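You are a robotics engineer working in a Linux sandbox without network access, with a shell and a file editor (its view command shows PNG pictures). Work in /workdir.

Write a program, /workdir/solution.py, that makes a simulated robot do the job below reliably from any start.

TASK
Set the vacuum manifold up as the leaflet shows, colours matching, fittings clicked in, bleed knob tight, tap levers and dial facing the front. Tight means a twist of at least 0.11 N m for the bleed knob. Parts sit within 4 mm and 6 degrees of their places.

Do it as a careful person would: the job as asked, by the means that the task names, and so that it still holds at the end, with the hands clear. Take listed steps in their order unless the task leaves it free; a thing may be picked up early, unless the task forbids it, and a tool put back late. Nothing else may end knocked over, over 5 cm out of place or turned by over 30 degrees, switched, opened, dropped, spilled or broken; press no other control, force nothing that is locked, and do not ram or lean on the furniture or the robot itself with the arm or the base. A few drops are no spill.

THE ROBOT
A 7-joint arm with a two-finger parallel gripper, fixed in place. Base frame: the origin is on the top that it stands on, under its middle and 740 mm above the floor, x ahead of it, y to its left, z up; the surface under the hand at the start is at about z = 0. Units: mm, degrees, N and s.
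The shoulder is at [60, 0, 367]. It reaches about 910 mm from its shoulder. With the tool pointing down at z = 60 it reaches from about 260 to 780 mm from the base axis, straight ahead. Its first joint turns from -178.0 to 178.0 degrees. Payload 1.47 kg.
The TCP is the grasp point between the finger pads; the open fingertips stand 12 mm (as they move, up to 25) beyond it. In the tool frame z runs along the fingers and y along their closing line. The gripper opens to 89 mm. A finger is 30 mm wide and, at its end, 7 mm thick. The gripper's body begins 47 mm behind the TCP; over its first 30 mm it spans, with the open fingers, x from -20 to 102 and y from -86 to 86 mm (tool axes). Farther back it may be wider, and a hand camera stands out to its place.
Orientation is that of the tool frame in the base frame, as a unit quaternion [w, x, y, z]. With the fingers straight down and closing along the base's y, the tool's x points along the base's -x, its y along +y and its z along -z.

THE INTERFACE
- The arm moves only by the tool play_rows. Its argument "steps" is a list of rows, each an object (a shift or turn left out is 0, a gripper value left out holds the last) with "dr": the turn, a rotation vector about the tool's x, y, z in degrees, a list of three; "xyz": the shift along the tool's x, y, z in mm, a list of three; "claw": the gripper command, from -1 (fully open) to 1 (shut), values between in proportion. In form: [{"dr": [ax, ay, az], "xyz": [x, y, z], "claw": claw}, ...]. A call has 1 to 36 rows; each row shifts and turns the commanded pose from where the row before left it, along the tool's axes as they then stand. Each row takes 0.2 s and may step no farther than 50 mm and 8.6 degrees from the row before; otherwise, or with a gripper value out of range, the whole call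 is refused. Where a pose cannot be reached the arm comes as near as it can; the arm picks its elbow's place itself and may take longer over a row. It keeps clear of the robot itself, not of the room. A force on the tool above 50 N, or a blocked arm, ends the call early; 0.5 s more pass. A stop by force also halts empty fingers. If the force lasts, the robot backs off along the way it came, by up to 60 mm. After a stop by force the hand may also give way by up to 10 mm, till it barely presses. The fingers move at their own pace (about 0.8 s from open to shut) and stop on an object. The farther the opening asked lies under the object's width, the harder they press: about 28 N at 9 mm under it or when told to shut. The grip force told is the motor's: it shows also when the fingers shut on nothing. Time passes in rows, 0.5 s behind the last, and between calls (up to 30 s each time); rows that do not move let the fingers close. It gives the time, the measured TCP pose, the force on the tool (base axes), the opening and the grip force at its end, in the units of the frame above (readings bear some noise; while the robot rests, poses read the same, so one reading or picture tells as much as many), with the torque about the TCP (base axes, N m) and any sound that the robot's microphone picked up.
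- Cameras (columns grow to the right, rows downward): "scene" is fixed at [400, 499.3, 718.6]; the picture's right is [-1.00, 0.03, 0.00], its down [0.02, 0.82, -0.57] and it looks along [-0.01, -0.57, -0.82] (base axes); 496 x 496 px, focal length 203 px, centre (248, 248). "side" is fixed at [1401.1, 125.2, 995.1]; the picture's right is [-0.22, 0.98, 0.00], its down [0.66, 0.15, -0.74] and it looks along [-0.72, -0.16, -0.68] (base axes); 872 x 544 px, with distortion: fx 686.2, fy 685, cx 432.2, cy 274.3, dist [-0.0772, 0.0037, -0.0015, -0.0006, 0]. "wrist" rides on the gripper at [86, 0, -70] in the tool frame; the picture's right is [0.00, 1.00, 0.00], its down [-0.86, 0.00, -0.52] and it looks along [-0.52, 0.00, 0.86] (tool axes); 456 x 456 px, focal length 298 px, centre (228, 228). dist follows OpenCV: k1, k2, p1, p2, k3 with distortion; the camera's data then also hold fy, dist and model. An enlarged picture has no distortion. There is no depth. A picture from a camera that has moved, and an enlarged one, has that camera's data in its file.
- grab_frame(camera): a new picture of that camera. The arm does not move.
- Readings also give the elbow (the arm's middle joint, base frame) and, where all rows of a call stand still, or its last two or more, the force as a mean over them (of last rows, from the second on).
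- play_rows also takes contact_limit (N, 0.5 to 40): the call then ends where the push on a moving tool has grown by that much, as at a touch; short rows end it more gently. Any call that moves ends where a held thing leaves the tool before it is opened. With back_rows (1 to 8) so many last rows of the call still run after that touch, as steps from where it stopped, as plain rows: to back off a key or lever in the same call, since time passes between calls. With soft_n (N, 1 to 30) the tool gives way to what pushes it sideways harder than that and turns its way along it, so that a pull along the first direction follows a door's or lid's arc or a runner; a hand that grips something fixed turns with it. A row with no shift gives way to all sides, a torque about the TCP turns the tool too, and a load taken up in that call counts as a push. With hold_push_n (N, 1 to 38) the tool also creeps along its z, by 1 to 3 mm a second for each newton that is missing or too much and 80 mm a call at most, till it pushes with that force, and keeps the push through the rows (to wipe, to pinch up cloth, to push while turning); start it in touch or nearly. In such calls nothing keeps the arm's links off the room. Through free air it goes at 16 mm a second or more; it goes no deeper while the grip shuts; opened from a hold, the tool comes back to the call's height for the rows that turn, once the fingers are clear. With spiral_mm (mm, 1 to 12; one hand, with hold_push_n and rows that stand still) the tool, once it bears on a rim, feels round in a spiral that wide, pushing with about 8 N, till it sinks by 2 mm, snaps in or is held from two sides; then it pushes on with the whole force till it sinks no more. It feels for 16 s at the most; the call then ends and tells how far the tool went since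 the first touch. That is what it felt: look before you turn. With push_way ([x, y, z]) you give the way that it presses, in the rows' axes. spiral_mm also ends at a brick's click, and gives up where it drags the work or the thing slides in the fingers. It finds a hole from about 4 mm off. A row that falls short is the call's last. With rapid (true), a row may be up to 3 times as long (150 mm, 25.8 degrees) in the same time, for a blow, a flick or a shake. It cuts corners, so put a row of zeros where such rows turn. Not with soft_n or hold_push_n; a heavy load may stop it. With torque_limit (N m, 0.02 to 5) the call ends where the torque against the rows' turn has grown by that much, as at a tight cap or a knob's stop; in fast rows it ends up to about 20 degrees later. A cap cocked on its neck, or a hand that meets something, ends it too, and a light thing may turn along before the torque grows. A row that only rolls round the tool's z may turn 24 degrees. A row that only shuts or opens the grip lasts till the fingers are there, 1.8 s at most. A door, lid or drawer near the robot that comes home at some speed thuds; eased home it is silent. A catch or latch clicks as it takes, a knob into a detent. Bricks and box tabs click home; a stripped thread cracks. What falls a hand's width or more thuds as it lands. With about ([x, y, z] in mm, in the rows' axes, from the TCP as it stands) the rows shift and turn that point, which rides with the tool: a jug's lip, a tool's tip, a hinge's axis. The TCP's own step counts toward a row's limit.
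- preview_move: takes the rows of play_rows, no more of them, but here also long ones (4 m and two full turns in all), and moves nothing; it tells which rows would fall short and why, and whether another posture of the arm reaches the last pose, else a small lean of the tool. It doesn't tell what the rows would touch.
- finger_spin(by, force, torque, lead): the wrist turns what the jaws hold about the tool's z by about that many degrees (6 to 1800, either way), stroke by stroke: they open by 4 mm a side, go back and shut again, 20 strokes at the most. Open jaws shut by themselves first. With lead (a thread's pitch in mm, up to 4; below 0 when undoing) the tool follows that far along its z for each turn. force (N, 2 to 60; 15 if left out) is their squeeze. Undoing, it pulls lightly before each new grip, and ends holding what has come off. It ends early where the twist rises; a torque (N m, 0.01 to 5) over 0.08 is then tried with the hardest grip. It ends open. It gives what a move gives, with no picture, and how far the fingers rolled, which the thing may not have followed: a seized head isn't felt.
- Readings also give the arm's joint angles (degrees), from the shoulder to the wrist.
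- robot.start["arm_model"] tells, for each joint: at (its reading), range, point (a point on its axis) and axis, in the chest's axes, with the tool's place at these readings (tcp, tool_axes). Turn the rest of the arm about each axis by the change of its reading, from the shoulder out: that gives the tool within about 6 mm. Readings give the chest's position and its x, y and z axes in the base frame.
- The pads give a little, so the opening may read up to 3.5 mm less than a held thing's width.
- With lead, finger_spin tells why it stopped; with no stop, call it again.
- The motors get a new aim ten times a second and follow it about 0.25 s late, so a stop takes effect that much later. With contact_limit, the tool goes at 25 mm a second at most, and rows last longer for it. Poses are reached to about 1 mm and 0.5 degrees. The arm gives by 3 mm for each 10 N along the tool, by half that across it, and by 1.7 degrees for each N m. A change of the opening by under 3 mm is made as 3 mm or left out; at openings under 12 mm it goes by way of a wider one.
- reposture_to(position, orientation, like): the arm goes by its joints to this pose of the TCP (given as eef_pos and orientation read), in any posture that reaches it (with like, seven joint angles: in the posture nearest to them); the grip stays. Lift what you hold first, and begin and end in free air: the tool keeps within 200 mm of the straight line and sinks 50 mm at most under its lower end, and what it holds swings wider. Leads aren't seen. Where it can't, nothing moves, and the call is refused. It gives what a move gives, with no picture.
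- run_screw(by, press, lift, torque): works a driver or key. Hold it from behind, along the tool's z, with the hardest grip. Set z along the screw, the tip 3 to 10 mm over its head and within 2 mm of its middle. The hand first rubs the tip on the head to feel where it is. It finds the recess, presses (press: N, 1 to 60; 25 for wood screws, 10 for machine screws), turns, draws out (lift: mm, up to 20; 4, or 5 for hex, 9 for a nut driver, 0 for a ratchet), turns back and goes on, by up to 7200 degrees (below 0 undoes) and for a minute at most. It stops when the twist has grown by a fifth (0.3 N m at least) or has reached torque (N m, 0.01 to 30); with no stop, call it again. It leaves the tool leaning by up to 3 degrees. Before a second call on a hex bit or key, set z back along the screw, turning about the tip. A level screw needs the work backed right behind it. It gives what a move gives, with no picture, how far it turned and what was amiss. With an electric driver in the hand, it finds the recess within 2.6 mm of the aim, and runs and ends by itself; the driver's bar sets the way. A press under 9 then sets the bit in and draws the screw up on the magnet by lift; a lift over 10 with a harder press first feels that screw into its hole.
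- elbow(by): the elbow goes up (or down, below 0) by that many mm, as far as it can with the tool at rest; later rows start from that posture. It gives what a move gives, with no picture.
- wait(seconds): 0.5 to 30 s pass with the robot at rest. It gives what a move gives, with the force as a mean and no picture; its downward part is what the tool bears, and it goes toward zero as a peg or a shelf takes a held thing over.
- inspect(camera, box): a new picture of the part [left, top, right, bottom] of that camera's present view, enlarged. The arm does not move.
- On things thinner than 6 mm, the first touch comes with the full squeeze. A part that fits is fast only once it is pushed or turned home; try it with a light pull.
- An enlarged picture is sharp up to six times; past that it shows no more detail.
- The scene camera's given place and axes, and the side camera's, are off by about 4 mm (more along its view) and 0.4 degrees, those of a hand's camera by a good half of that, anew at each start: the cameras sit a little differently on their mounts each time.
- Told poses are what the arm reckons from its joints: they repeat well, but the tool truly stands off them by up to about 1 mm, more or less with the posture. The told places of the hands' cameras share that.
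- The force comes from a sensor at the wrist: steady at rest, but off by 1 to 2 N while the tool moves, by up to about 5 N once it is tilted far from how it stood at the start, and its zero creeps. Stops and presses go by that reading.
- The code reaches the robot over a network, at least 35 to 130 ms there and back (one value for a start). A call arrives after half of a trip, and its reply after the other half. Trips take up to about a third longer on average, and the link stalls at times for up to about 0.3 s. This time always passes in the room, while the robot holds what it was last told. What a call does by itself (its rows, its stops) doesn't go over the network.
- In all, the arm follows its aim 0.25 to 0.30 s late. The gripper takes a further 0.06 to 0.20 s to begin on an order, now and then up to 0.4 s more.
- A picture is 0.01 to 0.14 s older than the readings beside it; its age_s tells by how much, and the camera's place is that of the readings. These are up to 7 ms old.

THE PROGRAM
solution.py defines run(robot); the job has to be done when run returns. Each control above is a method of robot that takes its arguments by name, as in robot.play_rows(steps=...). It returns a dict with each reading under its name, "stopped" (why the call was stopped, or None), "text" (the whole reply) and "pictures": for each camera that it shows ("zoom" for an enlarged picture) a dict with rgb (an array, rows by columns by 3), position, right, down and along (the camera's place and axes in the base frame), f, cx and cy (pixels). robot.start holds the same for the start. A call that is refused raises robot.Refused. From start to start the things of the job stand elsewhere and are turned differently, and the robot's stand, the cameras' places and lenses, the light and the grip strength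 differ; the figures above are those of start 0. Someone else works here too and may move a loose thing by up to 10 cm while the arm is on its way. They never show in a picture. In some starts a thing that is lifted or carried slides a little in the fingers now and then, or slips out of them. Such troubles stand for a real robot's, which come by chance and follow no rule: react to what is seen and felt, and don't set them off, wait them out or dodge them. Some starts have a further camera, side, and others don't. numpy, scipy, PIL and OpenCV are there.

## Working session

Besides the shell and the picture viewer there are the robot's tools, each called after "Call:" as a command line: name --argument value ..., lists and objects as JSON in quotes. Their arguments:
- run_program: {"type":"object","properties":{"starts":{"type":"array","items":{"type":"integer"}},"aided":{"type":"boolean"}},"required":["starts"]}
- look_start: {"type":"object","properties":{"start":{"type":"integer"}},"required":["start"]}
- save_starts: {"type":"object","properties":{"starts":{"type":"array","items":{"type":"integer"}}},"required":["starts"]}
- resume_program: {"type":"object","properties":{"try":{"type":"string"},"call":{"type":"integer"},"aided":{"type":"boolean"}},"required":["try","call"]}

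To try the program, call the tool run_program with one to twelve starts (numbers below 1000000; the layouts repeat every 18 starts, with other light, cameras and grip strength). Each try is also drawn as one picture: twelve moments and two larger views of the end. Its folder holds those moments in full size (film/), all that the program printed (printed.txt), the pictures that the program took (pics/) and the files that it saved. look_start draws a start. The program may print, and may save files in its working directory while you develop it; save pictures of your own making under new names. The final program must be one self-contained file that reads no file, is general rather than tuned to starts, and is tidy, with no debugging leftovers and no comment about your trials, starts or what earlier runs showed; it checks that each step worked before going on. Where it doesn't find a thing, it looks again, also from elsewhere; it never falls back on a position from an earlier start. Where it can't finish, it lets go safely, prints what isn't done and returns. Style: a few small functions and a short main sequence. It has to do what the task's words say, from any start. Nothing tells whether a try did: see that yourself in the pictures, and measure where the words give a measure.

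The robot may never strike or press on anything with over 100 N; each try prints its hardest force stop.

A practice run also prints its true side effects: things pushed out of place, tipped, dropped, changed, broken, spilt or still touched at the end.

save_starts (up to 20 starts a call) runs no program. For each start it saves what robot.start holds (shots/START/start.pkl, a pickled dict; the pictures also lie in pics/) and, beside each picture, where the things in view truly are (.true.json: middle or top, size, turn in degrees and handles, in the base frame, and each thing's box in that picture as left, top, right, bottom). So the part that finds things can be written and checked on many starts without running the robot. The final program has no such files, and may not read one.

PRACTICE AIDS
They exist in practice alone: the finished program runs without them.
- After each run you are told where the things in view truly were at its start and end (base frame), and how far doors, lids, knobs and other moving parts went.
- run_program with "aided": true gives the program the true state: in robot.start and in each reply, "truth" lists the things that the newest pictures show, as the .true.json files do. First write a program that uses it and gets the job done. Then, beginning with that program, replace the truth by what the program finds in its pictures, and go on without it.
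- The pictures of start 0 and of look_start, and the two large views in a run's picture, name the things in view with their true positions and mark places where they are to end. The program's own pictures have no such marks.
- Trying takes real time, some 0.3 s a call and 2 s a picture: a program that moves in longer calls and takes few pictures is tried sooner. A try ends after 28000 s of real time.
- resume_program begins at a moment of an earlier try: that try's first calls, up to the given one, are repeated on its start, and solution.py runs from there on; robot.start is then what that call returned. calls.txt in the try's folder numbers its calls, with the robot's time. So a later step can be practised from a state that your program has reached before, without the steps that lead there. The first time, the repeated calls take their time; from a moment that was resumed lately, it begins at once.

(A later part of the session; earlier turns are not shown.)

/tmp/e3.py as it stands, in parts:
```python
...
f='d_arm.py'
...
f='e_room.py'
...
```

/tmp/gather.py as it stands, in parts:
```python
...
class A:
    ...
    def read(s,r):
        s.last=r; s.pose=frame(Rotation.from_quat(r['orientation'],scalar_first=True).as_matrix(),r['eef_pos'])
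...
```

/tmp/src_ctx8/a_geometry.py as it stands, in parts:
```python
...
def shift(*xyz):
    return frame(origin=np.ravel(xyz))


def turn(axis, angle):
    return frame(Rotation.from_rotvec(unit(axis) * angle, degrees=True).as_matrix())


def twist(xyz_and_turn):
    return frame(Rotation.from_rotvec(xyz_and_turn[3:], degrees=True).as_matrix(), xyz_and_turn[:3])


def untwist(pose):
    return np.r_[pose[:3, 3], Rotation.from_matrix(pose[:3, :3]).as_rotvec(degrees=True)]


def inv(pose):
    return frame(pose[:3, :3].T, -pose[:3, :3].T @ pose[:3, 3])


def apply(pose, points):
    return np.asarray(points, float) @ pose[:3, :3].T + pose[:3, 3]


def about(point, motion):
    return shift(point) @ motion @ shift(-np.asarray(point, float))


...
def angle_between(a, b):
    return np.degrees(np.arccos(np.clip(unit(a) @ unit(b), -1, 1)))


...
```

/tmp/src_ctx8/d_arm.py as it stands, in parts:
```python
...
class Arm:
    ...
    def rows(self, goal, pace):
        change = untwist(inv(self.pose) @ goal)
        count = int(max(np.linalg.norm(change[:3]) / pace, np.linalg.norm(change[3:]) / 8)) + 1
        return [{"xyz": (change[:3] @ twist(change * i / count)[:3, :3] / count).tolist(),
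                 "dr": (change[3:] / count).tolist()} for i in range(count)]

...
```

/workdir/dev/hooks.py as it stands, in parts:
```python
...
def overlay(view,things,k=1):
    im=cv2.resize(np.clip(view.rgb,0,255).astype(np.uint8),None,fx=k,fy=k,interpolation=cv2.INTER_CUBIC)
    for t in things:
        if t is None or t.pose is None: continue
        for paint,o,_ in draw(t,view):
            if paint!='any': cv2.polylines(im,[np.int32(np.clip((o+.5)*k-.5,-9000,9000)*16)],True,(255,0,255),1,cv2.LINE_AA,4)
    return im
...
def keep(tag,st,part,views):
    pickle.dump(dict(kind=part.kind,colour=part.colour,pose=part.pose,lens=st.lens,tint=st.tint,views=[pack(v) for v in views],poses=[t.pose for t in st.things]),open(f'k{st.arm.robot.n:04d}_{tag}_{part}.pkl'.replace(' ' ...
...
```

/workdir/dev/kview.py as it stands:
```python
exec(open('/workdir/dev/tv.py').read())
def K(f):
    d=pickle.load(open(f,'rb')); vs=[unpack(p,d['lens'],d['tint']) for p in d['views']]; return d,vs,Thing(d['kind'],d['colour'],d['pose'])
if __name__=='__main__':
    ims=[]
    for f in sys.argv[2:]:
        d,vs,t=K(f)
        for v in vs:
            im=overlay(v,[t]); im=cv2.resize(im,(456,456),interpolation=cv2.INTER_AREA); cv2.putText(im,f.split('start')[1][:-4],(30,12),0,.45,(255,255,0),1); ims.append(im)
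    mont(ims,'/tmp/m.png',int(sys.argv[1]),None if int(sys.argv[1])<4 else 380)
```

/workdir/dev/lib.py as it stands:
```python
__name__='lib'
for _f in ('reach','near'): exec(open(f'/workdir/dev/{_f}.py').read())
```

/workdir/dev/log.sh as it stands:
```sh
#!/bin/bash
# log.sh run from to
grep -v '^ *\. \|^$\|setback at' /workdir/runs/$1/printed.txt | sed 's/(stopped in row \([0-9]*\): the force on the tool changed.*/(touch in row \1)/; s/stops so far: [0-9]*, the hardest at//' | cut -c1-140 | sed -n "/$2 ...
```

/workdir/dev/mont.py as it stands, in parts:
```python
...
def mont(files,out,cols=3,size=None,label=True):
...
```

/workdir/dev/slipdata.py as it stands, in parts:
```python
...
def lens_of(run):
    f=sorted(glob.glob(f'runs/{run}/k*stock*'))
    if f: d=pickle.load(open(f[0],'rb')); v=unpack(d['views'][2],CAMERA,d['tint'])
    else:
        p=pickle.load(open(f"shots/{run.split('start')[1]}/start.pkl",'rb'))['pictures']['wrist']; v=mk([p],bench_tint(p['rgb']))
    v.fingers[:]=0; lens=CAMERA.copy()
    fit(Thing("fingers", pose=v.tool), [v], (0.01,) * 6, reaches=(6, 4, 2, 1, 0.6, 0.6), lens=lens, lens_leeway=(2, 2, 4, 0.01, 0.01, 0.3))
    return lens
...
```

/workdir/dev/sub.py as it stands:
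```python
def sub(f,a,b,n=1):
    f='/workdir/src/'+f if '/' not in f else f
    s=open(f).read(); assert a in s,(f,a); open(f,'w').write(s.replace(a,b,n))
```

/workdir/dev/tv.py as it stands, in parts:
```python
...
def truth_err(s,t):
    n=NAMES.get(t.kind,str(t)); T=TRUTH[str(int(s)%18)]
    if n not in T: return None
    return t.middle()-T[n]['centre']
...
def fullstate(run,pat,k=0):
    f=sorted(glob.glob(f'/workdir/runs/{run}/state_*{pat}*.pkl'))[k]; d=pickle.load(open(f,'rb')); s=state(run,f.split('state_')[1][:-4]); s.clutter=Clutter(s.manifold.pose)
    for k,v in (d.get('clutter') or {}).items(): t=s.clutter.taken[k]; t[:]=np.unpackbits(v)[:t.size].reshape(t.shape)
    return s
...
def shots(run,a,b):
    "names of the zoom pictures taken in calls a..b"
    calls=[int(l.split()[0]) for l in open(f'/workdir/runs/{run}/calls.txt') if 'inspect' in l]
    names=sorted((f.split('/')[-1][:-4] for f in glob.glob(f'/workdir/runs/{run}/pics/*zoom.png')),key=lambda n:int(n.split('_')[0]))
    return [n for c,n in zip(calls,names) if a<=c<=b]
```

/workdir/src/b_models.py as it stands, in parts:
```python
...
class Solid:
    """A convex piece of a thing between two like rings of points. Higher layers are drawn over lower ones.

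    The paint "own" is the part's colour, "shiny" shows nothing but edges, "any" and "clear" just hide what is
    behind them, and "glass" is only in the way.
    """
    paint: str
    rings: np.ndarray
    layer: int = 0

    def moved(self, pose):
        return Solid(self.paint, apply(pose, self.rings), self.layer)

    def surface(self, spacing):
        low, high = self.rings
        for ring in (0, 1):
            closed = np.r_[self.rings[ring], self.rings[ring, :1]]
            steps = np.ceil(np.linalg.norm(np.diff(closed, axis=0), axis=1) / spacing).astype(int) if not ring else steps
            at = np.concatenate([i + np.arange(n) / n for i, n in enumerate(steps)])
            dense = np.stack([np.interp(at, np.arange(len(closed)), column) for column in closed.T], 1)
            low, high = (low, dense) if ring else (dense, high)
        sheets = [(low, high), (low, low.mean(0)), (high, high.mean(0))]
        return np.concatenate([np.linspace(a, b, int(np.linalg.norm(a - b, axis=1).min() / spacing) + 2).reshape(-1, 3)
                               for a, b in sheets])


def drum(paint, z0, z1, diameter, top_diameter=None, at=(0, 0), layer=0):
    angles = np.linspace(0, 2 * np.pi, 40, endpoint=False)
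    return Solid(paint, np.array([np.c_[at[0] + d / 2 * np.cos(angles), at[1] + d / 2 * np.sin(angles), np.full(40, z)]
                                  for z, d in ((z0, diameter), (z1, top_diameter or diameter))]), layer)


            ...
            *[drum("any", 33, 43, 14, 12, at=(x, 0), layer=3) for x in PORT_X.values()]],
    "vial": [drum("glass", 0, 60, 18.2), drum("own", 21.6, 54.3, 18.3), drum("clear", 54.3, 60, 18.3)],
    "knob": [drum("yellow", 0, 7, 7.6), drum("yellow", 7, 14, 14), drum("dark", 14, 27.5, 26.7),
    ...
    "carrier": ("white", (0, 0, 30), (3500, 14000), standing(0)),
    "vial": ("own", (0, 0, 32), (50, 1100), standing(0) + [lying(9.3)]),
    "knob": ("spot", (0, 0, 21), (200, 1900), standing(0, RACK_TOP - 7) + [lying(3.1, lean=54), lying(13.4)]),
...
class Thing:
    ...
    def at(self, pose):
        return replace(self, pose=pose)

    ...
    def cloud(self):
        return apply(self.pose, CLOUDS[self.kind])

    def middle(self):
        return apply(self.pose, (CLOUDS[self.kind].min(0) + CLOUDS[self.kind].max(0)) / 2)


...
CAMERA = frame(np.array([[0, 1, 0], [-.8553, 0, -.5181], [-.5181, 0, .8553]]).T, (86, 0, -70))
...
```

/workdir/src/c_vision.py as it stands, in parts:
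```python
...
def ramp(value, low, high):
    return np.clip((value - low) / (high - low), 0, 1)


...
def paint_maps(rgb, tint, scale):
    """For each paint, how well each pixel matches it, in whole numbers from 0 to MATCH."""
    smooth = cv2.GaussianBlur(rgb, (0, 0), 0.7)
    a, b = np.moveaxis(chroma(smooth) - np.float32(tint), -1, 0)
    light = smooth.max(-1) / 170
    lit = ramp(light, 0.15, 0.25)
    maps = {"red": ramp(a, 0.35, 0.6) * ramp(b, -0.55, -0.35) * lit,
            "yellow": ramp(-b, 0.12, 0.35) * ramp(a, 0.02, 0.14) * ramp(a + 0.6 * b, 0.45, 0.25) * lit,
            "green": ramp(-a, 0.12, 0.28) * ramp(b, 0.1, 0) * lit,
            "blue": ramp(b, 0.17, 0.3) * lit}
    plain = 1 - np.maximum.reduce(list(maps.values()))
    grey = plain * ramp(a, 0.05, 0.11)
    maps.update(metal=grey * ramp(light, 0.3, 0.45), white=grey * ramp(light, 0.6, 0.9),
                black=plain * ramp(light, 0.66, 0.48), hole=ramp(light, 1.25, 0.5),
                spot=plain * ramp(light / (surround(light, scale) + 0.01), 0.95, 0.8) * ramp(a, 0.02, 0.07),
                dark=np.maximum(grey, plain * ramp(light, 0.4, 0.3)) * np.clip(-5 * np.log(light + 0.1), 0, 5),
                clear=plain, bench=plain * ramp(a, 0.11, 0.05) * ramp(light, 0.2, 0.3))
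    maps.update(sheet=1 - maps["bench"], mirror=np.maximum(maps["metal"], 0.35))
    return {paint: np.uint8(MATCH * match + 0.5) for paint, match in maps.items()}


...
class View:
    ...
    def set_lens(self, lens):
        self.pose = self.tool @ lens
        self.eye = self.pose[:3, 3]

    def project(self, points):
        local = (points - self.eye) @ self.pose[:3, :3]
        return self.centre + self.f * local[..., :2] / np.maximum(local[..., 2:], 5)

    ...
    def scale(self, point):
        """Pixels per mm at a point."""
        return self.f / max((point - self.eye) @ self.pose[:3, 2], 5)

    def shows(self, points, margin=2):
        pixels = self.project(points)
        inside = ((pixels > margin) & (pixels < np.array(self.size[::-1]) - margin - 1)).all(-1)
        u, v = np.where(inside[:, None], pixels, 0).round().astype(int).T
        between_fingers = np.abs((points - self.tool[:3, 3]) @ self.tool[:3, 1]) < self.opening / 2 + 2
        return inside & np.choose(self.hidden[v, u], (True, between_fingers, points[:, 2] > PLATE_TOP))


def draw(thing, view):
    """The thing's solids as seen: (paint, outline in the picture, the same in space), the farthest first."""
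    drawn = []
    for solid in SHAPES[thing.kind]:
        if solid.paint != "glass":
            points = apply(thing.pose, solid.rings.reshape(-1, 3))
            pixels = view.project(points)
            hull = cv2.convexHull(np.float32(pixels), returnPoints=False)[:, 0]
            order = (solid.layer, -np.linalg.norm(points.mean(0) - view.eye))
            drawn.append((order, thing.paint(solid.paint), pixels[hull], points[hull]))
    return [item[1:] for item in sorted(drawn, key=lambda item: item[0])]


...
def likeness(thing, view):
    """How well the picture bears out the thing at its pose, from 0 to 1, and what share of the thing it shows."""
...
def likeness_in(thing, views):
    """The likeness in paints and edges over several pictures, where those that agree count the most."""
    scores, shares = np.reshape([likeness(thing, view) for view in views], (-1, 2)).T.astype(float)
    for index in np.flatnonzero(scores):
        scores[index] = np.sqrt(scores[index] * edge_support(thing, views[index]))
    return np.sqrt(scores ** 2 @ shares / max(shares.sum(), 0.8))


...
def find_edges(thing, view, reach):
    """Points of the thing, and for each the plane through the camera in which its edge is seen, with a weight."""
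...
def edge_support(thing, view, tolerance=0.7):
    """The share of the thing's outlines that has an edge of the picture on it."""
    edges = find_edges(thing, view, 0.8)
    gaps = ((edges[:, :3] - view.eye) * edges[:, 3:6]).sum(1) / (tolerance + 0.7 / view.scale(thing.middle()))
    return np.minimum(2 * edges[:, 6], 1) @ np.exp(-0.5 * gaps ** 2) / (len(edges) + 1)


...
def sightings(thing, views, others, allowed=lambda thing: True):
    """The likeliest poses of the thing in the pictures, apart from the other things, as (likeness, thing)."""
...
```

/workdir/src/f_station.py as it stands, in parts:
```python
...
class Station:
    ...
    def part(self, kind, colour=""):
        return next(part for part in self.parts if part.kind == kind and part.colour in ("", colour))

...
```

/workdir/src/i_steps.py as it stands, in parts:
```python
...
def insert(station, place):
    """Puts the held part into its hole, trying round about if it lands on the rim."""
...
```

View /tmp/m.png

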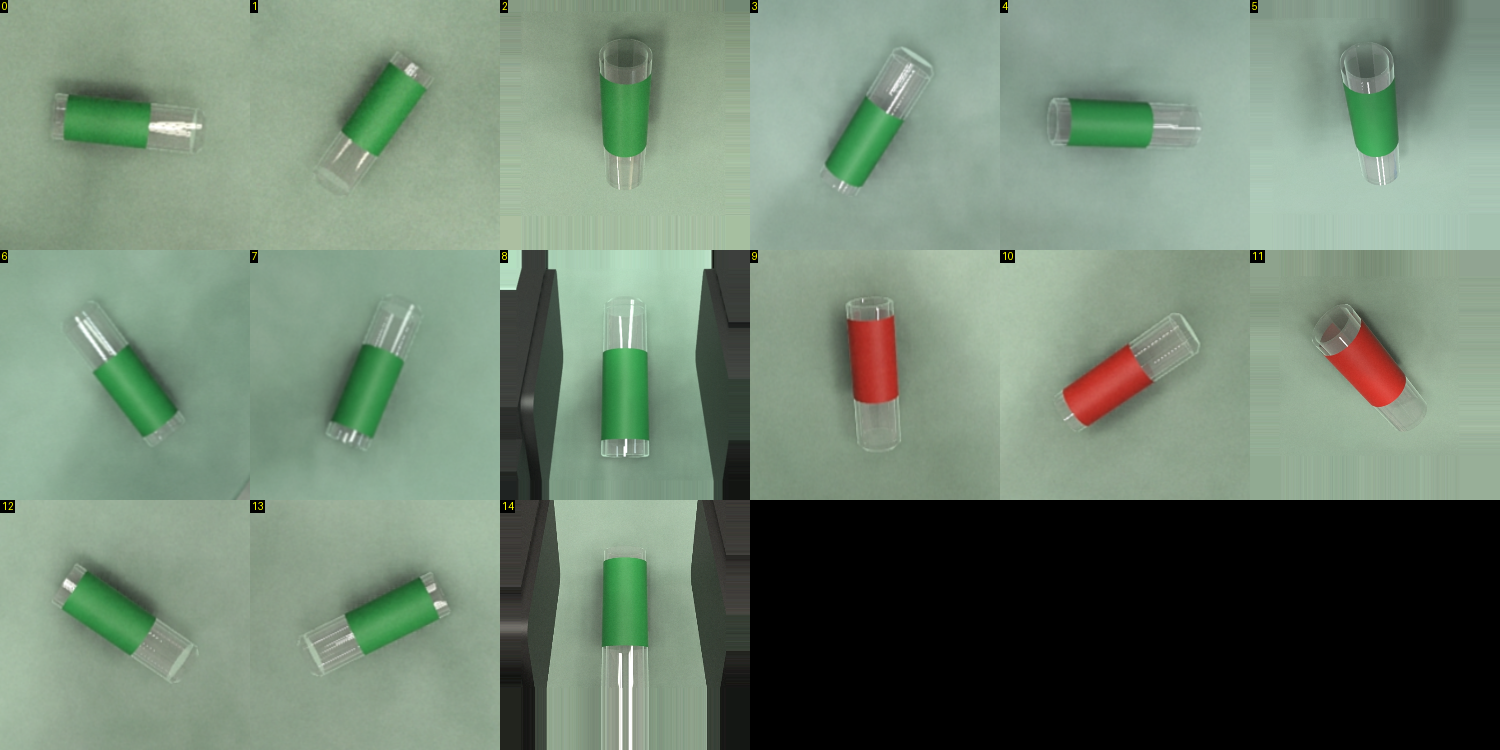

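```bash
cd /workdir; python3 - <<'E'
import sys; sys.path.insert(0,'dev')
from sub import sub
B,C,F,G,H,I=[f'src/{n}.py' for n in ('b_models','c_vision','f_station','g_plan','h_seats','i_steps')]
sub(B,'drum("glass", 0, 60, 18.2)','drum("glass", 0, 21.6, 18.2)')
sub(B,'and "glass" is only in the way.','and "glass" shows only where it lies on the bench.')
sub(C,'''        if solid.paint != "glass":''','''        if solid.paint != "glass" or abs(thing.pose[2, 2]) < 0.5:''')
sub(C,'''mirror=np.maximum(maps["metal"], 0.35))''','''mirror=np.maximum(maps["metal"], 0.35), glass=plain * ramp(a, 0.01, 0.06))''')
E
cat > /tmp/a9.py <<'E'
exec(open('/workdir/dev/lib.py').read())
for run,col,n in (('041_start1','green',292),('041_start7','green',331),('041_start10','green',293),('041_start17','red',177),('041_start17','green',356)):
    s=fullstate(run,f'{col}_vial'); f=sorted(f for f in glob.glob(f'runs/{run}/k*hover_{col}_vial*') if int(f.split('/k')[1][:4])>n)[0]; d,hv,t=K(f)
    if n==356: t.pose=t.pose@about((0,0,38),turn(X,180))
    vs=[pic(run,x,s.lens,s.tint) for x in shots(run,n-12,n)[-2:]]
    p=Thing('vial',col,handled=True)
    print(run,[(round(a,2),round(angle_between(q.pose[:3,2],t.pose[:3,2]))) for a,q in sightings(p,vs,[])[:4]],round(likeness_in(t,hv),2))
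run='041_start17'; s=fullstate(run,'red_tap'); vs=[pic(run,x,s.lens,s.tint) for x in shots(run,1440,1472)[-2:]]
print([(round(a,2),q.pose[2].round(1)) for a,q in sightings(Thing('tap','red',handled=True),vs,[])[:4]])
run='041_start17'; s=fullstate(run,'green_vial'); 
vs=[pic(run,x,s.lens,s.tint) for x in shots(run,380,398)[-2:]]
print([(round(a,2),q.pose[2].round(1)) for a,q in sightings(Thing('vial','green',handled=True),vs,[])[:4]])
for n in (1,15,17):
    run=f'041_start{n}'; s=fullstate(run,'nipple'); vs=[pic(run,x,s.lens,s.tint) for x in shots(run,s.n-12,s.n)[-2:]]
    print([(round(a,2),q.pose[2].round(1)) for a,q in sightings(Thing('knob',handled=True),vs,[])[:3]])
E
OMP_NUM_THREADS=1 python3 -u /tmp/a9.py; dev/log.sh 041_start17 '^green vial' '^blue vial' 70 | grep -v host
```

```text
041_start1 [(np.float64(0.54), 1), (np.float64(0.53), 180), (np.float64(0.52), 180)] 0.8
041_start7 [(np.float64(0.81), 1), (np.float64(0.54), 89), (np.float64(0.51), 179), (np.float64(0.51), 179)] 0.76
041_start10 [(np.float64(0.79), 0), (np.float64(0.54), 180), (np.float64(0.49), 0), (np.float64(0.36), 180)] 0.71
041_start17 [(np.float64(0.86), 1), (np.float64(0.6), 180), (np.float64(0.6), 180), (np.float64(0.42), 90)] 0.8
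041_start17 [(np.float64(0.6), 0), (np.float64(0.51), 180)] 0.87
[(np.float64(0.87), array([-0. , -0. , -1. , 34.5])), (np.float64(0.54), array([-0.,  0.,  1., 10.])), (np.float64(0.51), array([ 0., -0.,  1., 10.])), (np.float64(0.43), array([0.9, 0.1, 0.4, 1.7]))]
[(np.float64(0.56), array([-0.,  0.,  1., -0.])), (np.float64(0.54), array([ 0.,  0.,  1., -0.])), (np.float64(0.37), array([ 0., -0., -1., 60.]))]
[(np.float64(0.9), array([ 0. , -0. , -1. , 27.5])), (np.float64(0.5), array([0.8, 0. , 0.6, 3.1])), (np.float64(0.5), array([0.8, 0. , 0.6, 3.1]))]
[(np.float64(0.92), array([-0. ,  0. , -1. , 27.5])), (np.float64(0.52), array([ 0.8, -0. ,  0.6,  3.1])), (np.float64(0.52), array([ 0.8, -0. ,  0.6,  3.1]))]
[(np.float64(0.91), array([ 0. ,  0. , -1. , 27.5])), (np.float64(0.53), array([ 0.8, -0. ,  0.6,  3.1])), (np.float64(0.52), array([0.8, 0. , 0.6, 3.1]))]
green vial #308 direct slants 8 8 w 18.6 32.6  lik 0.92 at [  99. -137.   30.]
    hover lik 0.98 shown 1.00
DROPPED green vial at [ 330. -280.   -0.] {'thud'}
Trying again: dropped on purpose.
green vial #356 DETOUR slants 60 30 w 18.6 32.6  lik 0.97 at [ 353. -227.    9.]
    hover lik 0.99 shown 1.00
    held 0.71 
green vial #396 direct slants 0 0 w 18.6 32.6  lik 0.64 at [ 376. -234.   21.]
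    hover lik 0.88 shown 1.00
    held 0.45 SLID [-2.1  4.7 -0.5] 0.87
    held 0.67 
Trying again: there is nothing under the green vial.
    held 0.68 
green vial #460 direct slants 0 1 w 18.6 32.6  lik 0.76 at [ 377. -233.   16.]
    hover lik 0.91 shown 1.00
    held 0.54 SLID [-1.9  2.2 -0.9] 0.87
    held 0.87 
Trying again: there is nothing under the green vial.
    held 0.87 
green vial #518 direct slants 30 29 w 18.6 32.6  lik 0.87 at [ 379. -234.   14.]
    hover lik 0.95 shown 1.00
    held 0.81 
    down [ 0.4 -0.1 25.5] F [ 0.1 -0.5  0. ] w 18.0 row 4: touch
    down [-2.3 -1.2 11.6] F [ 0.1 -0.5  0.6] w 18.0 row 6: touch
    down [ 0.1  0.9 25.8] F [ 0.3 -0.3 -0.5] w 18.0 row 4: touch
    down [-2.6 -1.1 11.4] F [ 0.2 -0.1  0.5] w 18.0 row 6: touch
    held 0.82 
    down [-1.  -0.8 26.1] F [ 0.6 -0.6 -0.3] w 18.0 row 4: touch
    down [-1.8 -1.7 12. ] F [-0.1  0.  -0.1] w 18.0 row 6: touch
    down [ 0.6  0.9 26.8] F [-0.2 -0.8  0.2] w 18.0 row 4: touch
    down [-1.6 -0.6 25.9] F [-0.3 -1.1 -0.3] w 18.0 row 4: touch
    down [-3.9 -1.5 15.9] F [ 0.2 -0.3 -0.1] w 18.0 row 4: touch
    down [ 2.  -1.  25.8] F [-0.3 -0.8 -0.5] w 18.0 row 4: touch
    down [ 0.2 -2.3 12.3] F [0.6 0.4 0.3] w 18.0 row 5: touch
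    held 0.81 
    down [-0.3  1.9 27.2] F [ 0.  -1.2  0.3] w 18.0 row 3: touch
    down [-2.1 -1.7 25.2] F [ 0.  -0.7  0. ] w 18.0 row 2: touch
    down [-1.1 -2.2 11.9] F [-0.2  0.   0.4] w 18.0 row 8: touch
    down [ 2.7  0.6 26.4] F [ 0.1 -0.6  0. ] w 18.0 row 4: touch
    down [ 1.2 -1.6 24.8] F [-0.2 -0.7 -0.6] w 18.0 row 2: touch
    down [-3.6  0.9 27. ] F [ 0.1 -0.4  0. ] w 18.0 row 4: touch
    down [-4.9 -1.7 24.8] F [-0.5 -0.4 -0.5] w 18.0 row 2: touch
    held 0.77 SLID [ 1.4 -0.1  2.7] 0.87
Trying again: the green vial has slid too far in the fingers.
    held 0.87 
green vial #646 direct slants 1 1 w 18.6 32.6  lik 0.88 at [ 380. -234.   14.]
    hover lik 0.93 shown 1.00
    held 0.81 
    down [-1.  -0.4 12. ] F [ 0.1 -0.1  0. ] w 18.5 row 7: touch
Trying again: there is nothing under the green vial.
    held 0.84 SLID [-1.3  1.  -0.8] 0.97
green vial #703 direct slants 30 29 w 18.6 32.6  lik 0.88 at [ 380. -235.   13.]
    hover lik 0.83 shown 1.00
    held 0.56 SLID [ 0.7 -0.   1.6] 0.89
    down [ 0.9  1.1 19.8] F [ 0.2  0.2 -0.5] w 17.2 row 6: touch
    down [-1.6 -1.5 18. ] F [-0.2  0.5 -0.5] w 17.2 row 3: touch
    down [-1.3  0.6 20.2] F [-0.5 -0.8  0.9] w 17.2 row 5: touch
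    down [-2.7 -2.5 10.6] F [ 0.2 -0.2  0.5] w 17.2 row 5: touch
    held 0.88 
    down [-0.4 -0.7 19.2] F [ 0.1  0.1 -0.2] w 17.2 row 6: touch
    down [-3.5 -1.9 10.5] F [ 0.   0.3 -0.1] w 17.2 row 4: touch
    down [ 1.7  1.1 20.2] F [-0.2 -0.1  0.5] w 17.2 row 5: touch
    down [-2.  -0.4 19.4] F [ 0.4 -0.2  0.3] w 17.2 row 6: touch
    down [-3.3 -1.9 10.4] F [-0.1  0.1  0.1] w 17.2 row 4: touch
```

```bash
cd /workdir; sed -i 's/solid.paint != "glass" or abs(thing.pose\[2, 2\]) < 0.5/solid.paint != "glass" or thing.pose[2, 2] < 0.5/' src/c_vision.py; sed -i 's/and "glass" shows only where it lies on the bench./and "glass" shows only on a vial that has fallen over./' src/b_models.py
cat > /tmp/a10.py <<'E'
exec(open('/workdir/dev/lib.py').read())
ims=[]
for run,col,n in (('041_start1','green',292),('041_start17','green',356),('041_start17','green',396)):
    s=fullstate(run,f'{col}_vial'); f=sorted(f for f in glob.glob(f'runs/{run}/k*hover_{col}_vial*') if int(f.split('/k')[1][:4])>n)[0]; d,hv,t=K(f)
    if n==356: t.pose=t.pose@about((0,0,38),turn(X,180))
    vs=[pic(run,x,s.lens,s.tint) for x in shots(run,n-12,n)[-2:]]
    p=Thing('vial',col,handled=True); S=sightings(p,vs,[]); q=S[0][1]
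    print([(round(a,2),x.pose[2].round(1)) for a,x in S[:3]],[(round(likeness(x,v)[0],2),round(edge_support(x,v),2)) for x in (q,t) for v in vs],(q.pose-t.pose)[:3,3])
    for v in vs:
        u=v.project(t.middle()); r=int(50*v.scale(t.middle())); ims.append(cv2.resize(cv2.getRectSubPix(overlay(v,[q]),(2*r,2*r),tuple(u)),(400,400)))
mont(ims,'/tmp/m.png',3,400)
E
rm -f /tmp/m.png; OMP_NUM_THREADS=1 python3 -u /tmp/a10.py
```

```text
[(np.float64(0.54), array([1. , 0. , 0. , 9.3])), (np.float64(0.53), array([ 1. , -0. , -0. ,  9.3])), (np.float64(0.52), array([ 1. , -0. , -0. ,  9.3]))] [(np.float64(0.59), np.float64(0.41)), (np.float64(0.65), np.float64(0.53)), (np.float64(0.81), np.float64(0.74)), (np.float64(0.79), np.float64(0.7))] [2.54 3.56 0.1 ]
[(np.float64(0.6), array([ 1. , -0. ,  0. ,  9.3])), (np.float64(0.51), array([ 1. ,  0. , -0. ,  9.3]))] [(np.float64(0.62), np.float64(0.55)), (np.float64(0.64), np.float64(0.6)), (np.float64(0.81), np.float64(0.81)), (np.float64(0.83), np.float64(0.86))] [0.44 5.48 0.18]
[(np.float64(0.56), array([-0.,  0.,  1., -0.])), (np.float64(0.54), array([ 0.,  0.,  1., -0.]))] [(np.float64(0.78), np.float64(0.8)), (np.float64(0.05), np.float64(0.01)), (np.float64(0.61), np.float64(0.4)), (np.float64(0.06), np.float64(0.07))] [ 0.8  -1.79  8.92]
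```

View /tmp/m.png

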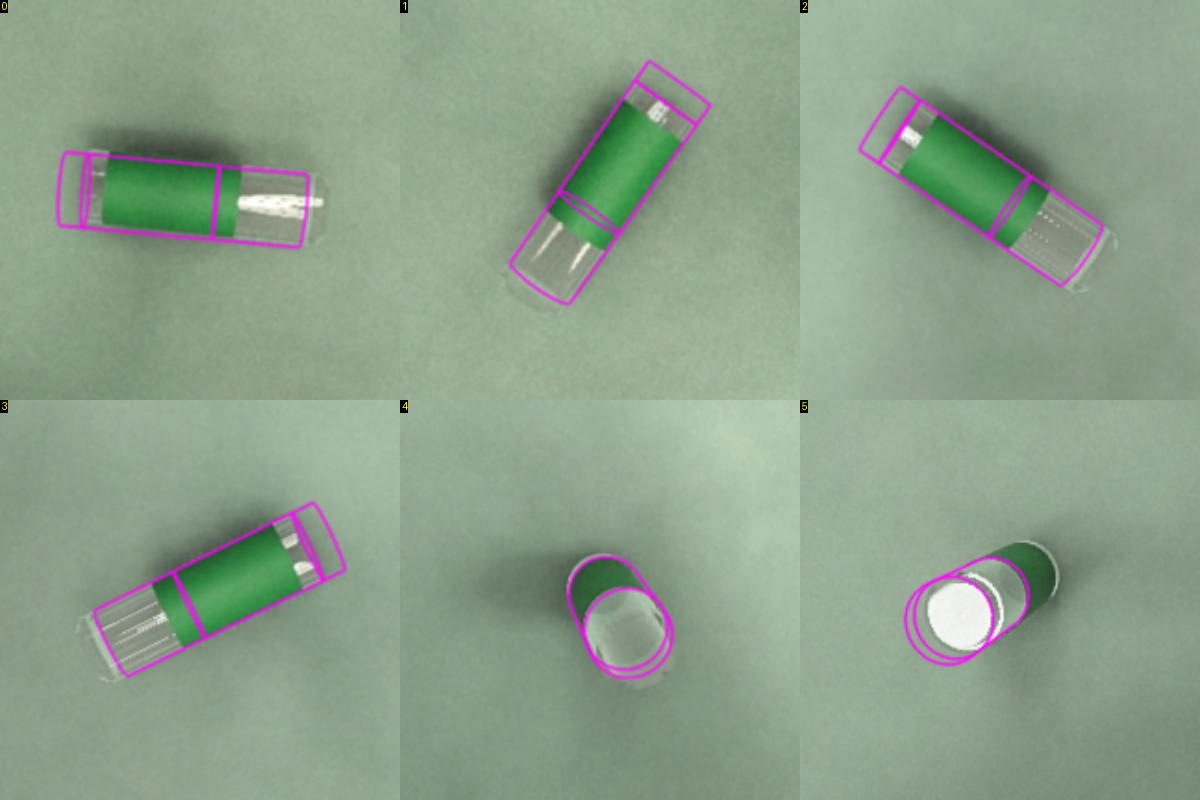

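```bash
cd /workdir; sed -i 's/"vial": ("own", (0, 0, 32)/"vial": ("own", (0, 0, 36)/' src/b_models.py; OMP_NUM_THREADS=1 python3 -u /tmp/a9.py | head -7 | sed 's/np.float64//g'; cat dev/surv.py
```

```text
041_start1 [((0.78), 1), ((0.53), 180)] 0.8
041_start7 [((0.81), 1), ((0.51), 179), ((0.46), 91), ((0.45), 91)] 0.76
041_start10 [((0.79), 0), ((0.54), 180)] 0.71
041_start17 [((0.86), 1), ((0.6), 180), ((0.4), 90), ((0.39), 90)] 0.8
041_start17 [((0.83), 0), ((0.51), 180)] 0.87
[((0.87), array([-0. , -0. , -1. , 34.5])), ((0.54), array([-0.,  0.,  1., 10.])), ((0.51), array([ 0., -0.,  1., 10.])), ((0.43), array([0.9, 0.1, 0.4, 1.7]))]
[((0.6), array([ 0.,  0., -1., 60.])), ((0.53), array([ 0.,  0.,  1., -0.]))]
exec(open('/workdir/dev/kview.py').read().split("if __name__")[0])
import resource
for f in sys.argv[1:]:
    n=int(f.split('start')[1].split('/')[0]); d,vs,t=K(f); s=Station(FakeRobot(n)); s.manifold.pose=d['poses'][1]; s.leaflet.pose=d['poses'][2]; t0=time.time(); SCORES.clear()
    s.identify(s.parts,vs)
    print(n,'%.0fs'%(time.time()-t0),resource.getrusage(0).ru_maxrss//1024,'MB',' '.join('%s:%s'%(str(p)[0]+p.kind[0],'--' if p.pose is None else '%.2f%s'%(SCORES[str(p)],'' if truth_err(n,p) is None or np.linalg.norm(truth_err(n,p)[:2])<5 else '!%.0f'%np.linalg.norm(truth_err(n,p)[:2]))) for p in s.parts), 'knob up %.2f'%s.part('knob').pose[2,2] if s.part('knob').pose is not None else '')
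    del vsTraceback (most recent call last):
  File "/tmp/a9.py", line 15, in <module>
    print([(round(a,2),q.pose[2].round(1)) for a,q in sightings(Thing('knob',handled=True),vs,[])[:3]])
    ~~~~~^^^^^^^^^^^^^^^^^^^^^^^^^^^^^^^^^^^^^^^^^^^^^^^^^^^^^^^^^^^^^^^^^^^^^^^^^^^^^^^^^^^^^^^^^^^^^^
BrokenPipeError: [Errno 32] Broken pipe
```

```bash
cd /workdir; F=$(for n in 1 2 5 8 9 11 13 14; do ls runs/040_start$n/k*stock*; done); G=$(for n in 3 4 7 10 12 15 17; do ls runs/041_start$n/k*stock*; done; ls runs/038_start{0,6,16}/k*stock*); (OMP_NUM_THREADS=1 python3 -u dev/surv.py $F > /tmp/s1.txt &  OMP_NUM_THREADS=1 python3 -u dev/surv.py $G > /tmp/s2.txt; wait); cat /tmp/s1.txt /tmp/s2.txt; grep -h "stock missing" runs/04[01]_start*/printed.txt | cut -c1-70
```

```text
1 58s 324 MB cc:0.81 rv:0.73 yv:0.92 gv:0.86 bv:0.86 ll:0.90 kk:0.84 nn:0.77 gg:0.83 rt:0.80 yt:0.77 gt:0.80 bt:0.72 rc:0.77 yc:0.81 gc:0.88 bc:0.84 knob up 1.00
2 54s 342 MB cc:0.72 rv:0.73 yv:0.85 gv:0.74 bv:0.87 ll:0.91 kk:0.85 nn:0.84 gg:0.84 rt:0.79 yt:0.78 gt:0.75 bt:0.79 rc:0.83 yc:0.92 gc:0.83 bc:0.82 knob up 1.00
5 39s 344 MB cc:0.81 rv:0.73 yv:0.74 gv:0.86 bv:0.71 ll:0.93 kk:0.84 nn:0.85 gg:0.84 rt:0.80 yt:0.81 gt:0.82 bt:0.81 rc:0.84 yc:0.86 gc:0.79 bc:0.90 knob up 0.59
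8 52s 345 MB cc:0.78 rv:0.87 yv:0.91 gv:0.81 bv:0.87 ll:0.92 kk:0.79 nn:0.78 gg:0.83 rt:0.84 yt:0.86 gt:0.68 bt:0.79 rc:0.79 yc:0.89 gc:0.82 bc:0.84 knob up 1.00
9 49s 346 MB cc:0.76 rv:0.58 yv:0.68 gv:0.54 bv:0.62 ll:0.77 kk:0.64 nn:0.64 gg:0.64!6 rt:0.62 yt:0.60 gt:0.58 bt:0.57 rc:0.69 yc:0.71 gc:0.66 bc:0.76 knob up 1.00
11 54s 346 MB cc:0.78 rv:0.80 yv:0.87 gv:0.89 bv:0.83 ll:0.90 kk:0.59 nn:0.82 gg:0.80 rt:0.83 yt:0.76 gt:0.81 bt:0.78 rc:0.82 yc:0.80 gc:0.87 bc:0.79 knob up 0.59
13 46s 346 MB cc:0.61 rv:0.77 yv:0.63 gv:0.80 bv:0.87 ll:0.89 kk:0.74 nn:0.86 gg:0.82 rt:0.82 yt:0.79 gt:0.82 bt:0.80 rc:0.88 yc:0.86 gc:0.82 bc:0.87 knob up 1.00
14 32s 346 MB cc:0.75 rv:0.85 yv:-- gv:0.81 bv:0.81 ll:0.88 kk:0.87 nn:0.82 gg:0.77 rt:0.69 yt:0.78 gt:0.74 bt:0.75 rc:0.82 yc:0.81 gc:0.83 bc:0.86 knob up 1.00
3 57s 324 MB cc:0.68 rv:0.76 yv:0.93 gv:0.77 bv:0.76 ll:0.90 kk:0.83 nn:0.84 gg:0.76 rt:0.78 yt:0.80 gt:0.79 bt:0.75 rc:0.81 yc:0.90 gc:0.86 bc:0.86 knob up -0.00
4 63s 342 MB cc:0.71 rv:0.81 yv:0.89 gv:0.68 bv:0.87 ll:0.91 kk:0.81 nn:0.85 gg:0.81 rt:0.78 yt:0.80 gt:0.81 bt:0.75 rc:0.85 yc:0.85 gc:0.82 bc:0.84 knob up 1.00
7 42s 343 MB cc:0.78 rv:0.83 yv:0.91 gv:0.86 bv:0.91 ll:0.92 kk:0.81 nn:0.82 gg:0.81 rt:0.82 yt:0.81 gt:0.79 bt:0.82 rc:0.78 yc:0.92 gc:0.89 bc:0.82 knob up 1.00
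10 57s 346 MB cc:0.65 rv:0.60 yv:0.76 gv:0.74 bv:0.79 ll:0.85 kk:0.75 nn:0.65 gg:0.75 rt:0.69 yt:0.69 gt:0.70 bt:0.64 rc:0.78 yc:0.85 gc:0.72 bc:0.73 knob up 1.00
12 47s 346 MB cc:0.76 rv:0.85 yv:0.91 gv:0.64 bv:0.83 ll:0.91 kk:0.80 nn:0.82 gg:0.85 rt:0.83 yt:0.83 gt:0.82 bt:0.74 rc:0.88 yc:0.82 gc:0.88 bc:0.83 knob up 1.00
15 45s 346 MB cc:0.82 rv:0.67 yv:0.92 gv:0.80 bv:0.84 ll:0.93 kk:0.84 nn:0.86 gg:0.85 rt:0.83 yt:0.85 gt:0.86 bt:0.81 rc:0.82 yc:0.82 gc:0.90 bc:0.86 knob up 1.00
17 36s 346 MB cc:0.76 rv:0.85 yv:0.94 gv:0.88 bv:0.88 ll:0.91 kk:0.84 nn:0.89 gg:0.88 rt:0.84 yt:0.81 gt:0.85 bt:0.85 rc:0.86 yc:0.92 gc:0.86 bc:0.86 knob up 1.00
0 50s 346 MB cc:0.87 rv:0.77 yv:0.86 gv:0.78 bv:0.63 ll:0.94 kk:0.81 nn:0.75 gg:0.83 rt:0.80 yt:0.75 gt:0.69 bt:0.69 rc:0.85 yc:0.89 gc:0.84 bc:0.82 knob up 1.00
16 36s 346 MB cc:0.84 rv:0.77 yv:0.87 gv:0.87 bv:0.89 ll:0.89 kk:0.84 nn:0.88 gg:0.82 rt:0.81 yt:0.77 gt:0.76 bt:0.77 rc:0.84 yc:0.87 gc:0.88 bc:0.82 knob up 1.00
6 31s 346 MB cc:0.76 rv:0.81 yv:0.88 gv:0.87 bv:0.82 ll:0.92 kk:0.83 nn:0.84 gg:0.84 rt:0.83 yt:0.80 gt:0.84 bt:0.80 rc:0.89 yc:0.85 gc:0.81 bc:0.84 knob up 1.00
stock missing [] lens [-0.11 -0.71  3.07  0.21  0.   -0.2 ]
stock missing [] lens [-0.79  1.46 -3.36 -0.02  0.04 -0.23]
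stock missing [] lens [-0.98  0.42  4.7  -0.06 -0.09 -0.06]
stock missing ['yellow vial'] lens [-1.55 -0.92 -3.53  0.01 -0.06 -0.1
stock missing [] lens [ 1.03 -0.02 -1.89  0.31  0.01 -0.07]
stock missing [] lens [-1.1  -0.71 -0.8   0.04 -0.05 -0.42]
stock missing [] lens [ 1.88  2.6   8.49  0.15 -0.06  0.19]
stock missing [] lens [ 1.04  1.26  1.45 -0.32 -0.22 -0.19]
stock missing [] lens [-0.11 -0.68  3.05  0.22  0.01 -0.19]
stock missing [] lens [-2.13 -0.37 -1.34  0.02  0.25  0.1 ]
stock missing [] lens [ 0.32  0.02 -1.52  0.16  0.03 -0.27]
stock missing [] lens [ 0.32 -1.53 -1.92  0.1   0.16  0.19]
stock missing [] lens [-1.04 -2.44  2.71  0.05 -0.1   0.14]
stock missing [] lens [ 0.16  0.28 -2.2  -0.07 -0.18  0.01]
stock missing [] lens [-0.41  0.88  0.6   0.21 -0.09 -0.03]
stock missing [] lens [ 1.09  2.14  0.33 -0.22 -0.    0.11]
```

```bash
cd /workdir; cat > /tmp/a11.py <<'E'
exec(open('/workdir/dev/lib.py').read())
ims=[]
for run in ('040_start9','041_start10','041_start17'):
    d,vs,t=K(glob.glob(f'runs/{run}/k*stock*')[0]); s=fullstate(run,'carrier'); print(run,s.focal,d['tint'],untwist(inv(CAMERA)@d['lens']))
    for p in (s.part('tap','green'),s.part('nipple'),s.part('vial','green')):
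        V=[v for v in vs if v.shows(p.cloud()[::20]).mean()>.9]
        print(p,[(round(float(likeness(p,v)[0]),2),round(float(edge_support(p,v)),2)) for v in V])
        v=V[0]; u=v.project(p.middle()); r=int(45*v.scale(p.middle())); ims.append(cv2.resize(cv2.getRectSubPix(overlay(v,[p],3),(6*r,6*r),tuple(3*u+1)),(400,400)))
mont(ims,'/tmp/m.png',3,400)
E
rm -f /tmp/m.png; OMP_NUM_THREADS=1 python3 -u /tmp/a11.py
```

```text
040_start9 298.0 [-0.1 -0.1] [ 1.04  1.26  1.45 -0.32 -0.22 -0.19]
green tap [(0.38, 0.18), (0.9, 0.85), (0.75, 0.66), (0.61, 0.43), (0.39, 0.22)]
nipple [(0.63, 0.41), (0.74, 0.85), (0.29, 0.18), (0.82, 0.92)]
green vial [(0.88, 0.97), (0.77, 0.5), (0.34, 0.4), (0.39, 0.17)]
041_start10 298.0 [-0.2  -0.14] [-2.13 -0.37 -1.34  0.02  0.25  0.1 ]
green tap [(0.51, 0.42), (0.87, 0.74), (0.78, 0.74), (0.79, 0.88), (0.46, 0.55)]
nipple [(0.75, 0.66), (0.88, 0.89), (0.63, 0.44)]
green vial [(0.9, 0.93), (0.76, 0.61), (0.68, 0.77), (0.73, 0.64)]
041_start17 298.0 [-0.14 -0.14] [-1.04 -2.44  2.71  0.05 -0.1   0.14]
green tap [(0.91, 0.79), (0.9, 0.79), (0.85, 0.81), (0.83, 0.92), (0.88, 0.86)]
nipple [(0.84, 0.92), (0.86, 0.92), (0.85, 0.94)]
green vial [(0.89, 0.94), (0.83, 0.94), (0.81, 0.92), (0.82, 0.95), (0.86, 0.9)]
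```

View /tmp/m.png

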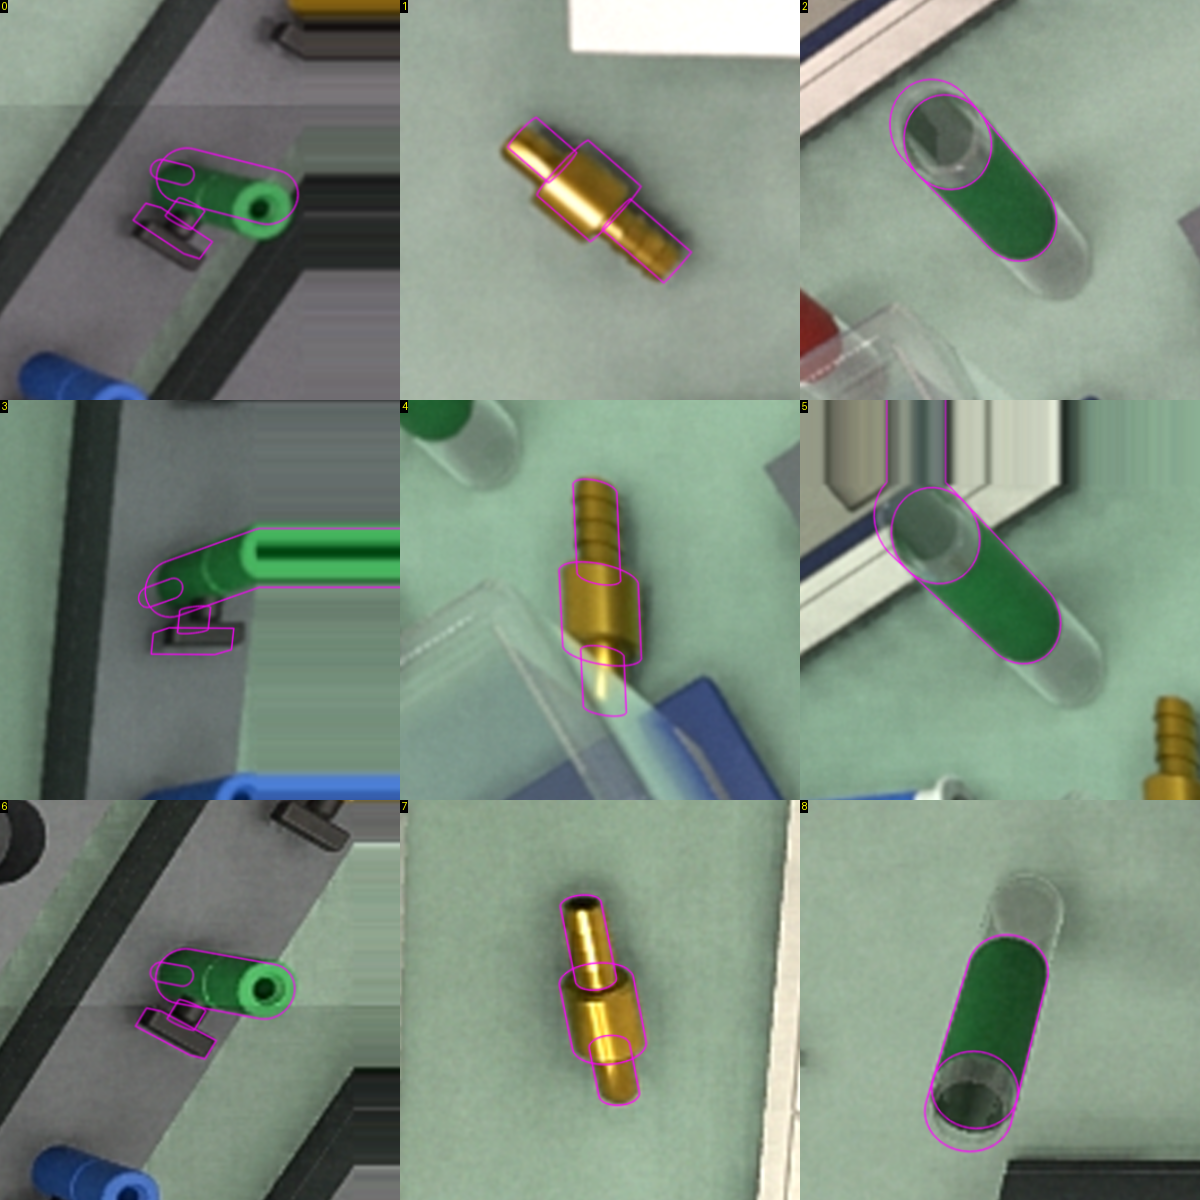

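```bash
cd /workdir; cat > dev/bundle.py <<'E'
exec(open('/workdir/dev/lib.py').read())
def bundle(parts,views,lens,free,reaches=(5,3,2,1.5,1)):
    "joint fit of the parts (x,y,yaw) and the lens (turning about the tips)"
    first=lens.copy(); tips=apply(inv(CAMERA),(0,0,5)); ch=np.zeros(6); parts=[p.at(p.pose) for p in parts]
    for reach in reaches:
        H=np.diag(np.array(free,float)**-2.); g=ch/np.array(free)**2.; keep=[]
        for p in parts:
            pivot=shift(p.middle()); rows=[]
            for v in views:
                e=find_edges(p,v,reach); sp,pl,w=e[:,:3],e[:,3:6],e[:,6]; noise=.05+.4/v.scale(p.middle())
                sl=[np.c_[pl@at[:3,:3],np.radians(np.cross(sp-at[:3,3],pl)@at[:3,:3])] for at in (pivot,v.pose@shift(tips))]
                gap=((sp-v.eye)*pl).sum(1); w=w*min(1,60/(w.sum()+1))/noise**2/(1+(gap/(noise+reach/2))**2)**2
                rows.append(np.c_[sl[0][:,[0,1,5]],-sl[1],gap,w])
            r=np.concatenate(rows); A,B,gap,w=r[:,:3],r[:,3:9],r[:,9],r[:,10]
            Hi=np.linalg.inv((A.T*w)@A+np.eye(3)*.01); AB=(A.T*w)@B; ag=(A.T*w)@gap
            H+=(B.T*w)@B-AB.T@Hi@AB; g+=(B.T*w)@gap-AB.T@Hi@ag; keep.append((p,pivot,Hi,AB,ag))
        st=-np.linalg.solve(H,g); ch+=st
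        for p,pivot,Hi,AB,ag in keep:
            d=-Hi@(ag+AB@st); p.pose=pivot@twist(np.r_[d[0],d[1],0,0,0,d[2]])@inv(pivot)@p.pose
        lens=first@about(tips,twist(ch))
        for v in views: v.set_lens(lens)
    return ch,parts
if 'bundle' in sys.argv[0]:
  for run in sys.argv[1:]:
    d,vs,t=K(glob.glob(f'runs/{run}/k*stock*')[0]); P=[t for t in fullstate(run,'carrier').parts if t.pose is not None]
    a=np.mean([likeness_in(p,vs) for p in P]); ch,Q=bundle(P,vs,d['lens'],(.01,.01,.01,1,1,1)); b=np.mean([likeness_in(p,vs) for p in Q])
    n=run.split('start')[1]; E=lambda L:np.sqrt(np.mean([np.sum(truth_err(n,p)[:2]**2) for p in L if p.kind in('vial','cartridge')]))
    for v in vs: v.set_lens(d['lens'])
    ch6,Q6=bundle(P,vs,d['lens'],(3,3,5,1,1,1)); c=np.mean([likeness_in(p,vs) for p in Q6])
    print(run,'lik %.2f -> %.2f, %.2f'%(a,b,c),'err %.1f -> %.1f, %.1f'%(E(P),E(Q),E(Q6)),ch[3:],ch6,flush=True)
E
(OMP_NUM_THREADS=1 python3 -u dev/bundle.py 040_start{9,1,2,5,8,11,13,14} > /tmp/s1.txt &  OMP_NUM_THREADS=1 python3 -u dev/bundle.py 041_start{10,3,4,7,12,15,17} 038_start{0,6,16} > /tmp/s2.txt; wait); cat /tmp/s1.txt /tmp/s2.txt
```

```text
040_start9 lik 0.65 -> 0.79, 0.80 err 3.3 -> 2.8, 2.9 [ 0.17  0.44 -0.31] [ 0.44 -0.69  1.1   0.06  0.33 -0.33]
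040_start1 lik 0.82 -> 0.83, 0.83 err 1.6 -> 1.5, 1.7 [-0.08  0.07  0.17] [ 0.58  0.24 -0.79 -0.01  0.01  0.19]
040_start2 lik 0.81 -> 0.83, 0.83 err 1.5 -> 1.4, 1.2 [-0.01 -0.03  0.11] [ 0.62 -0.28  0.74 -0.08 -0.13  0.1 ]
040_start5 lik 0.82 -> 0.83, 0.83 err 1.6 -> 1.2, 1.3 [0.01 0.07 0.02] [0.32 0.12 0.29 0.02 0.02 0.02]
040_start8 lik 0.83 -> 0.84, 0.85 err 1.1 -> 1.2, 1.3 [-0.02 -0.03  0.11] [ 0.87  0.3   0.01  0.02 -0.16  0.12]
040_start11 lik 0.81 -> 0.83, 0.83 err 0.8 -> 0.8, 0.8 [-0.   -0.13  0.02] [ 0.5  -0.21 -0.12 -0.04 -0.2   0.02]
040_start13 lik 0.82 -> 0.83, 0.83 err 1.2 -> 1.2, 1.2 [ 0.   -0.03  0.07] [ 0.7  -0.09 -0.01 -0.01 -0.13  0.08]
040_start14 lik 0.80 -> 0.81, 0.81 err 0.5 -> 0.8, 1.0 [-0.09 -0.09  0.11] [-0.71 -0.15  0.04 -0.09 -0.02  0.09]
041_start10 lik 0.72 -> 0.81, 0.80 err 1.5 -> 1.8, 1.8 [ 0.   -0.26 -0.05] [-0.61 -0.37  0.84 -0.08 -0.19 -0.07]
041_start3 lik 0.81 -> 0.82, 0.82 err 1.5 -> 1.5, 1.5 [ 0.02 -0.02  0.05] [ 1.   -0.2  -0.22 -0.01 -0.16  0.05]
041_start4 lik 0.81 -> 0.82, 0.82 err 0.8 -> 1.0, 1.0 [0.03 0.02 0.01] [ 0.63 -0.15  0.11  0.   -0.07  0.02]
041_start7 lik 0.84 -> 0.85, 0.85 err 3.0 -> 2.8, 2.8 [-0.03 -0.    0.04] [-0.16 -0.48  0.03 -0.09  0.03  0.04]
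041_start12 lik 0.82 -> 0.85, 0.86 err 2.6 -> 2.1, 1.9 [-0.05 -0.1   0.07] [ 0.73  0.37  0.49 -0.03 -0.22  0.09]
041_start15 lik 0.84 -> 0.84, 0.84 err 0.6 -> 0.6, 0.6 [-0.02 -0.   -0.05] [ 0.22 -0.41  0.01 -0.08 -0.03 -0.05]
041_start17 lik 0.86 -> 0.87, 0.86 err 0.6 -> 0.6, 0.6 [0.   0.01 0.07] [ 0.57  0.43  0.23  0.05 -0.09  0.07]
038_start0 lik 0.80 -> 0.80, 0.81 err 0.8 -> 0.8, 0.9 [0.01 0.05 0.01] [ 0.01  0.34 -0.03  0.06  0.06  0.01]
038_start6 lik 0.84 -> 0.85, 0.85 err 1.3 -> 1.1, 1.1 [-0.02 -0.01  0.14] [-0.09 -0.22 -0.11 -0.05  0.01  0.13]
038_start16 lik 0.83 -> 0.84, 0.83 err 1.4 -> 1.6, 1.5 [ 0.04 -0.02 -0.01] [ 0.26 -0.2   0.02  0.01 -0.05 -0.01]
```

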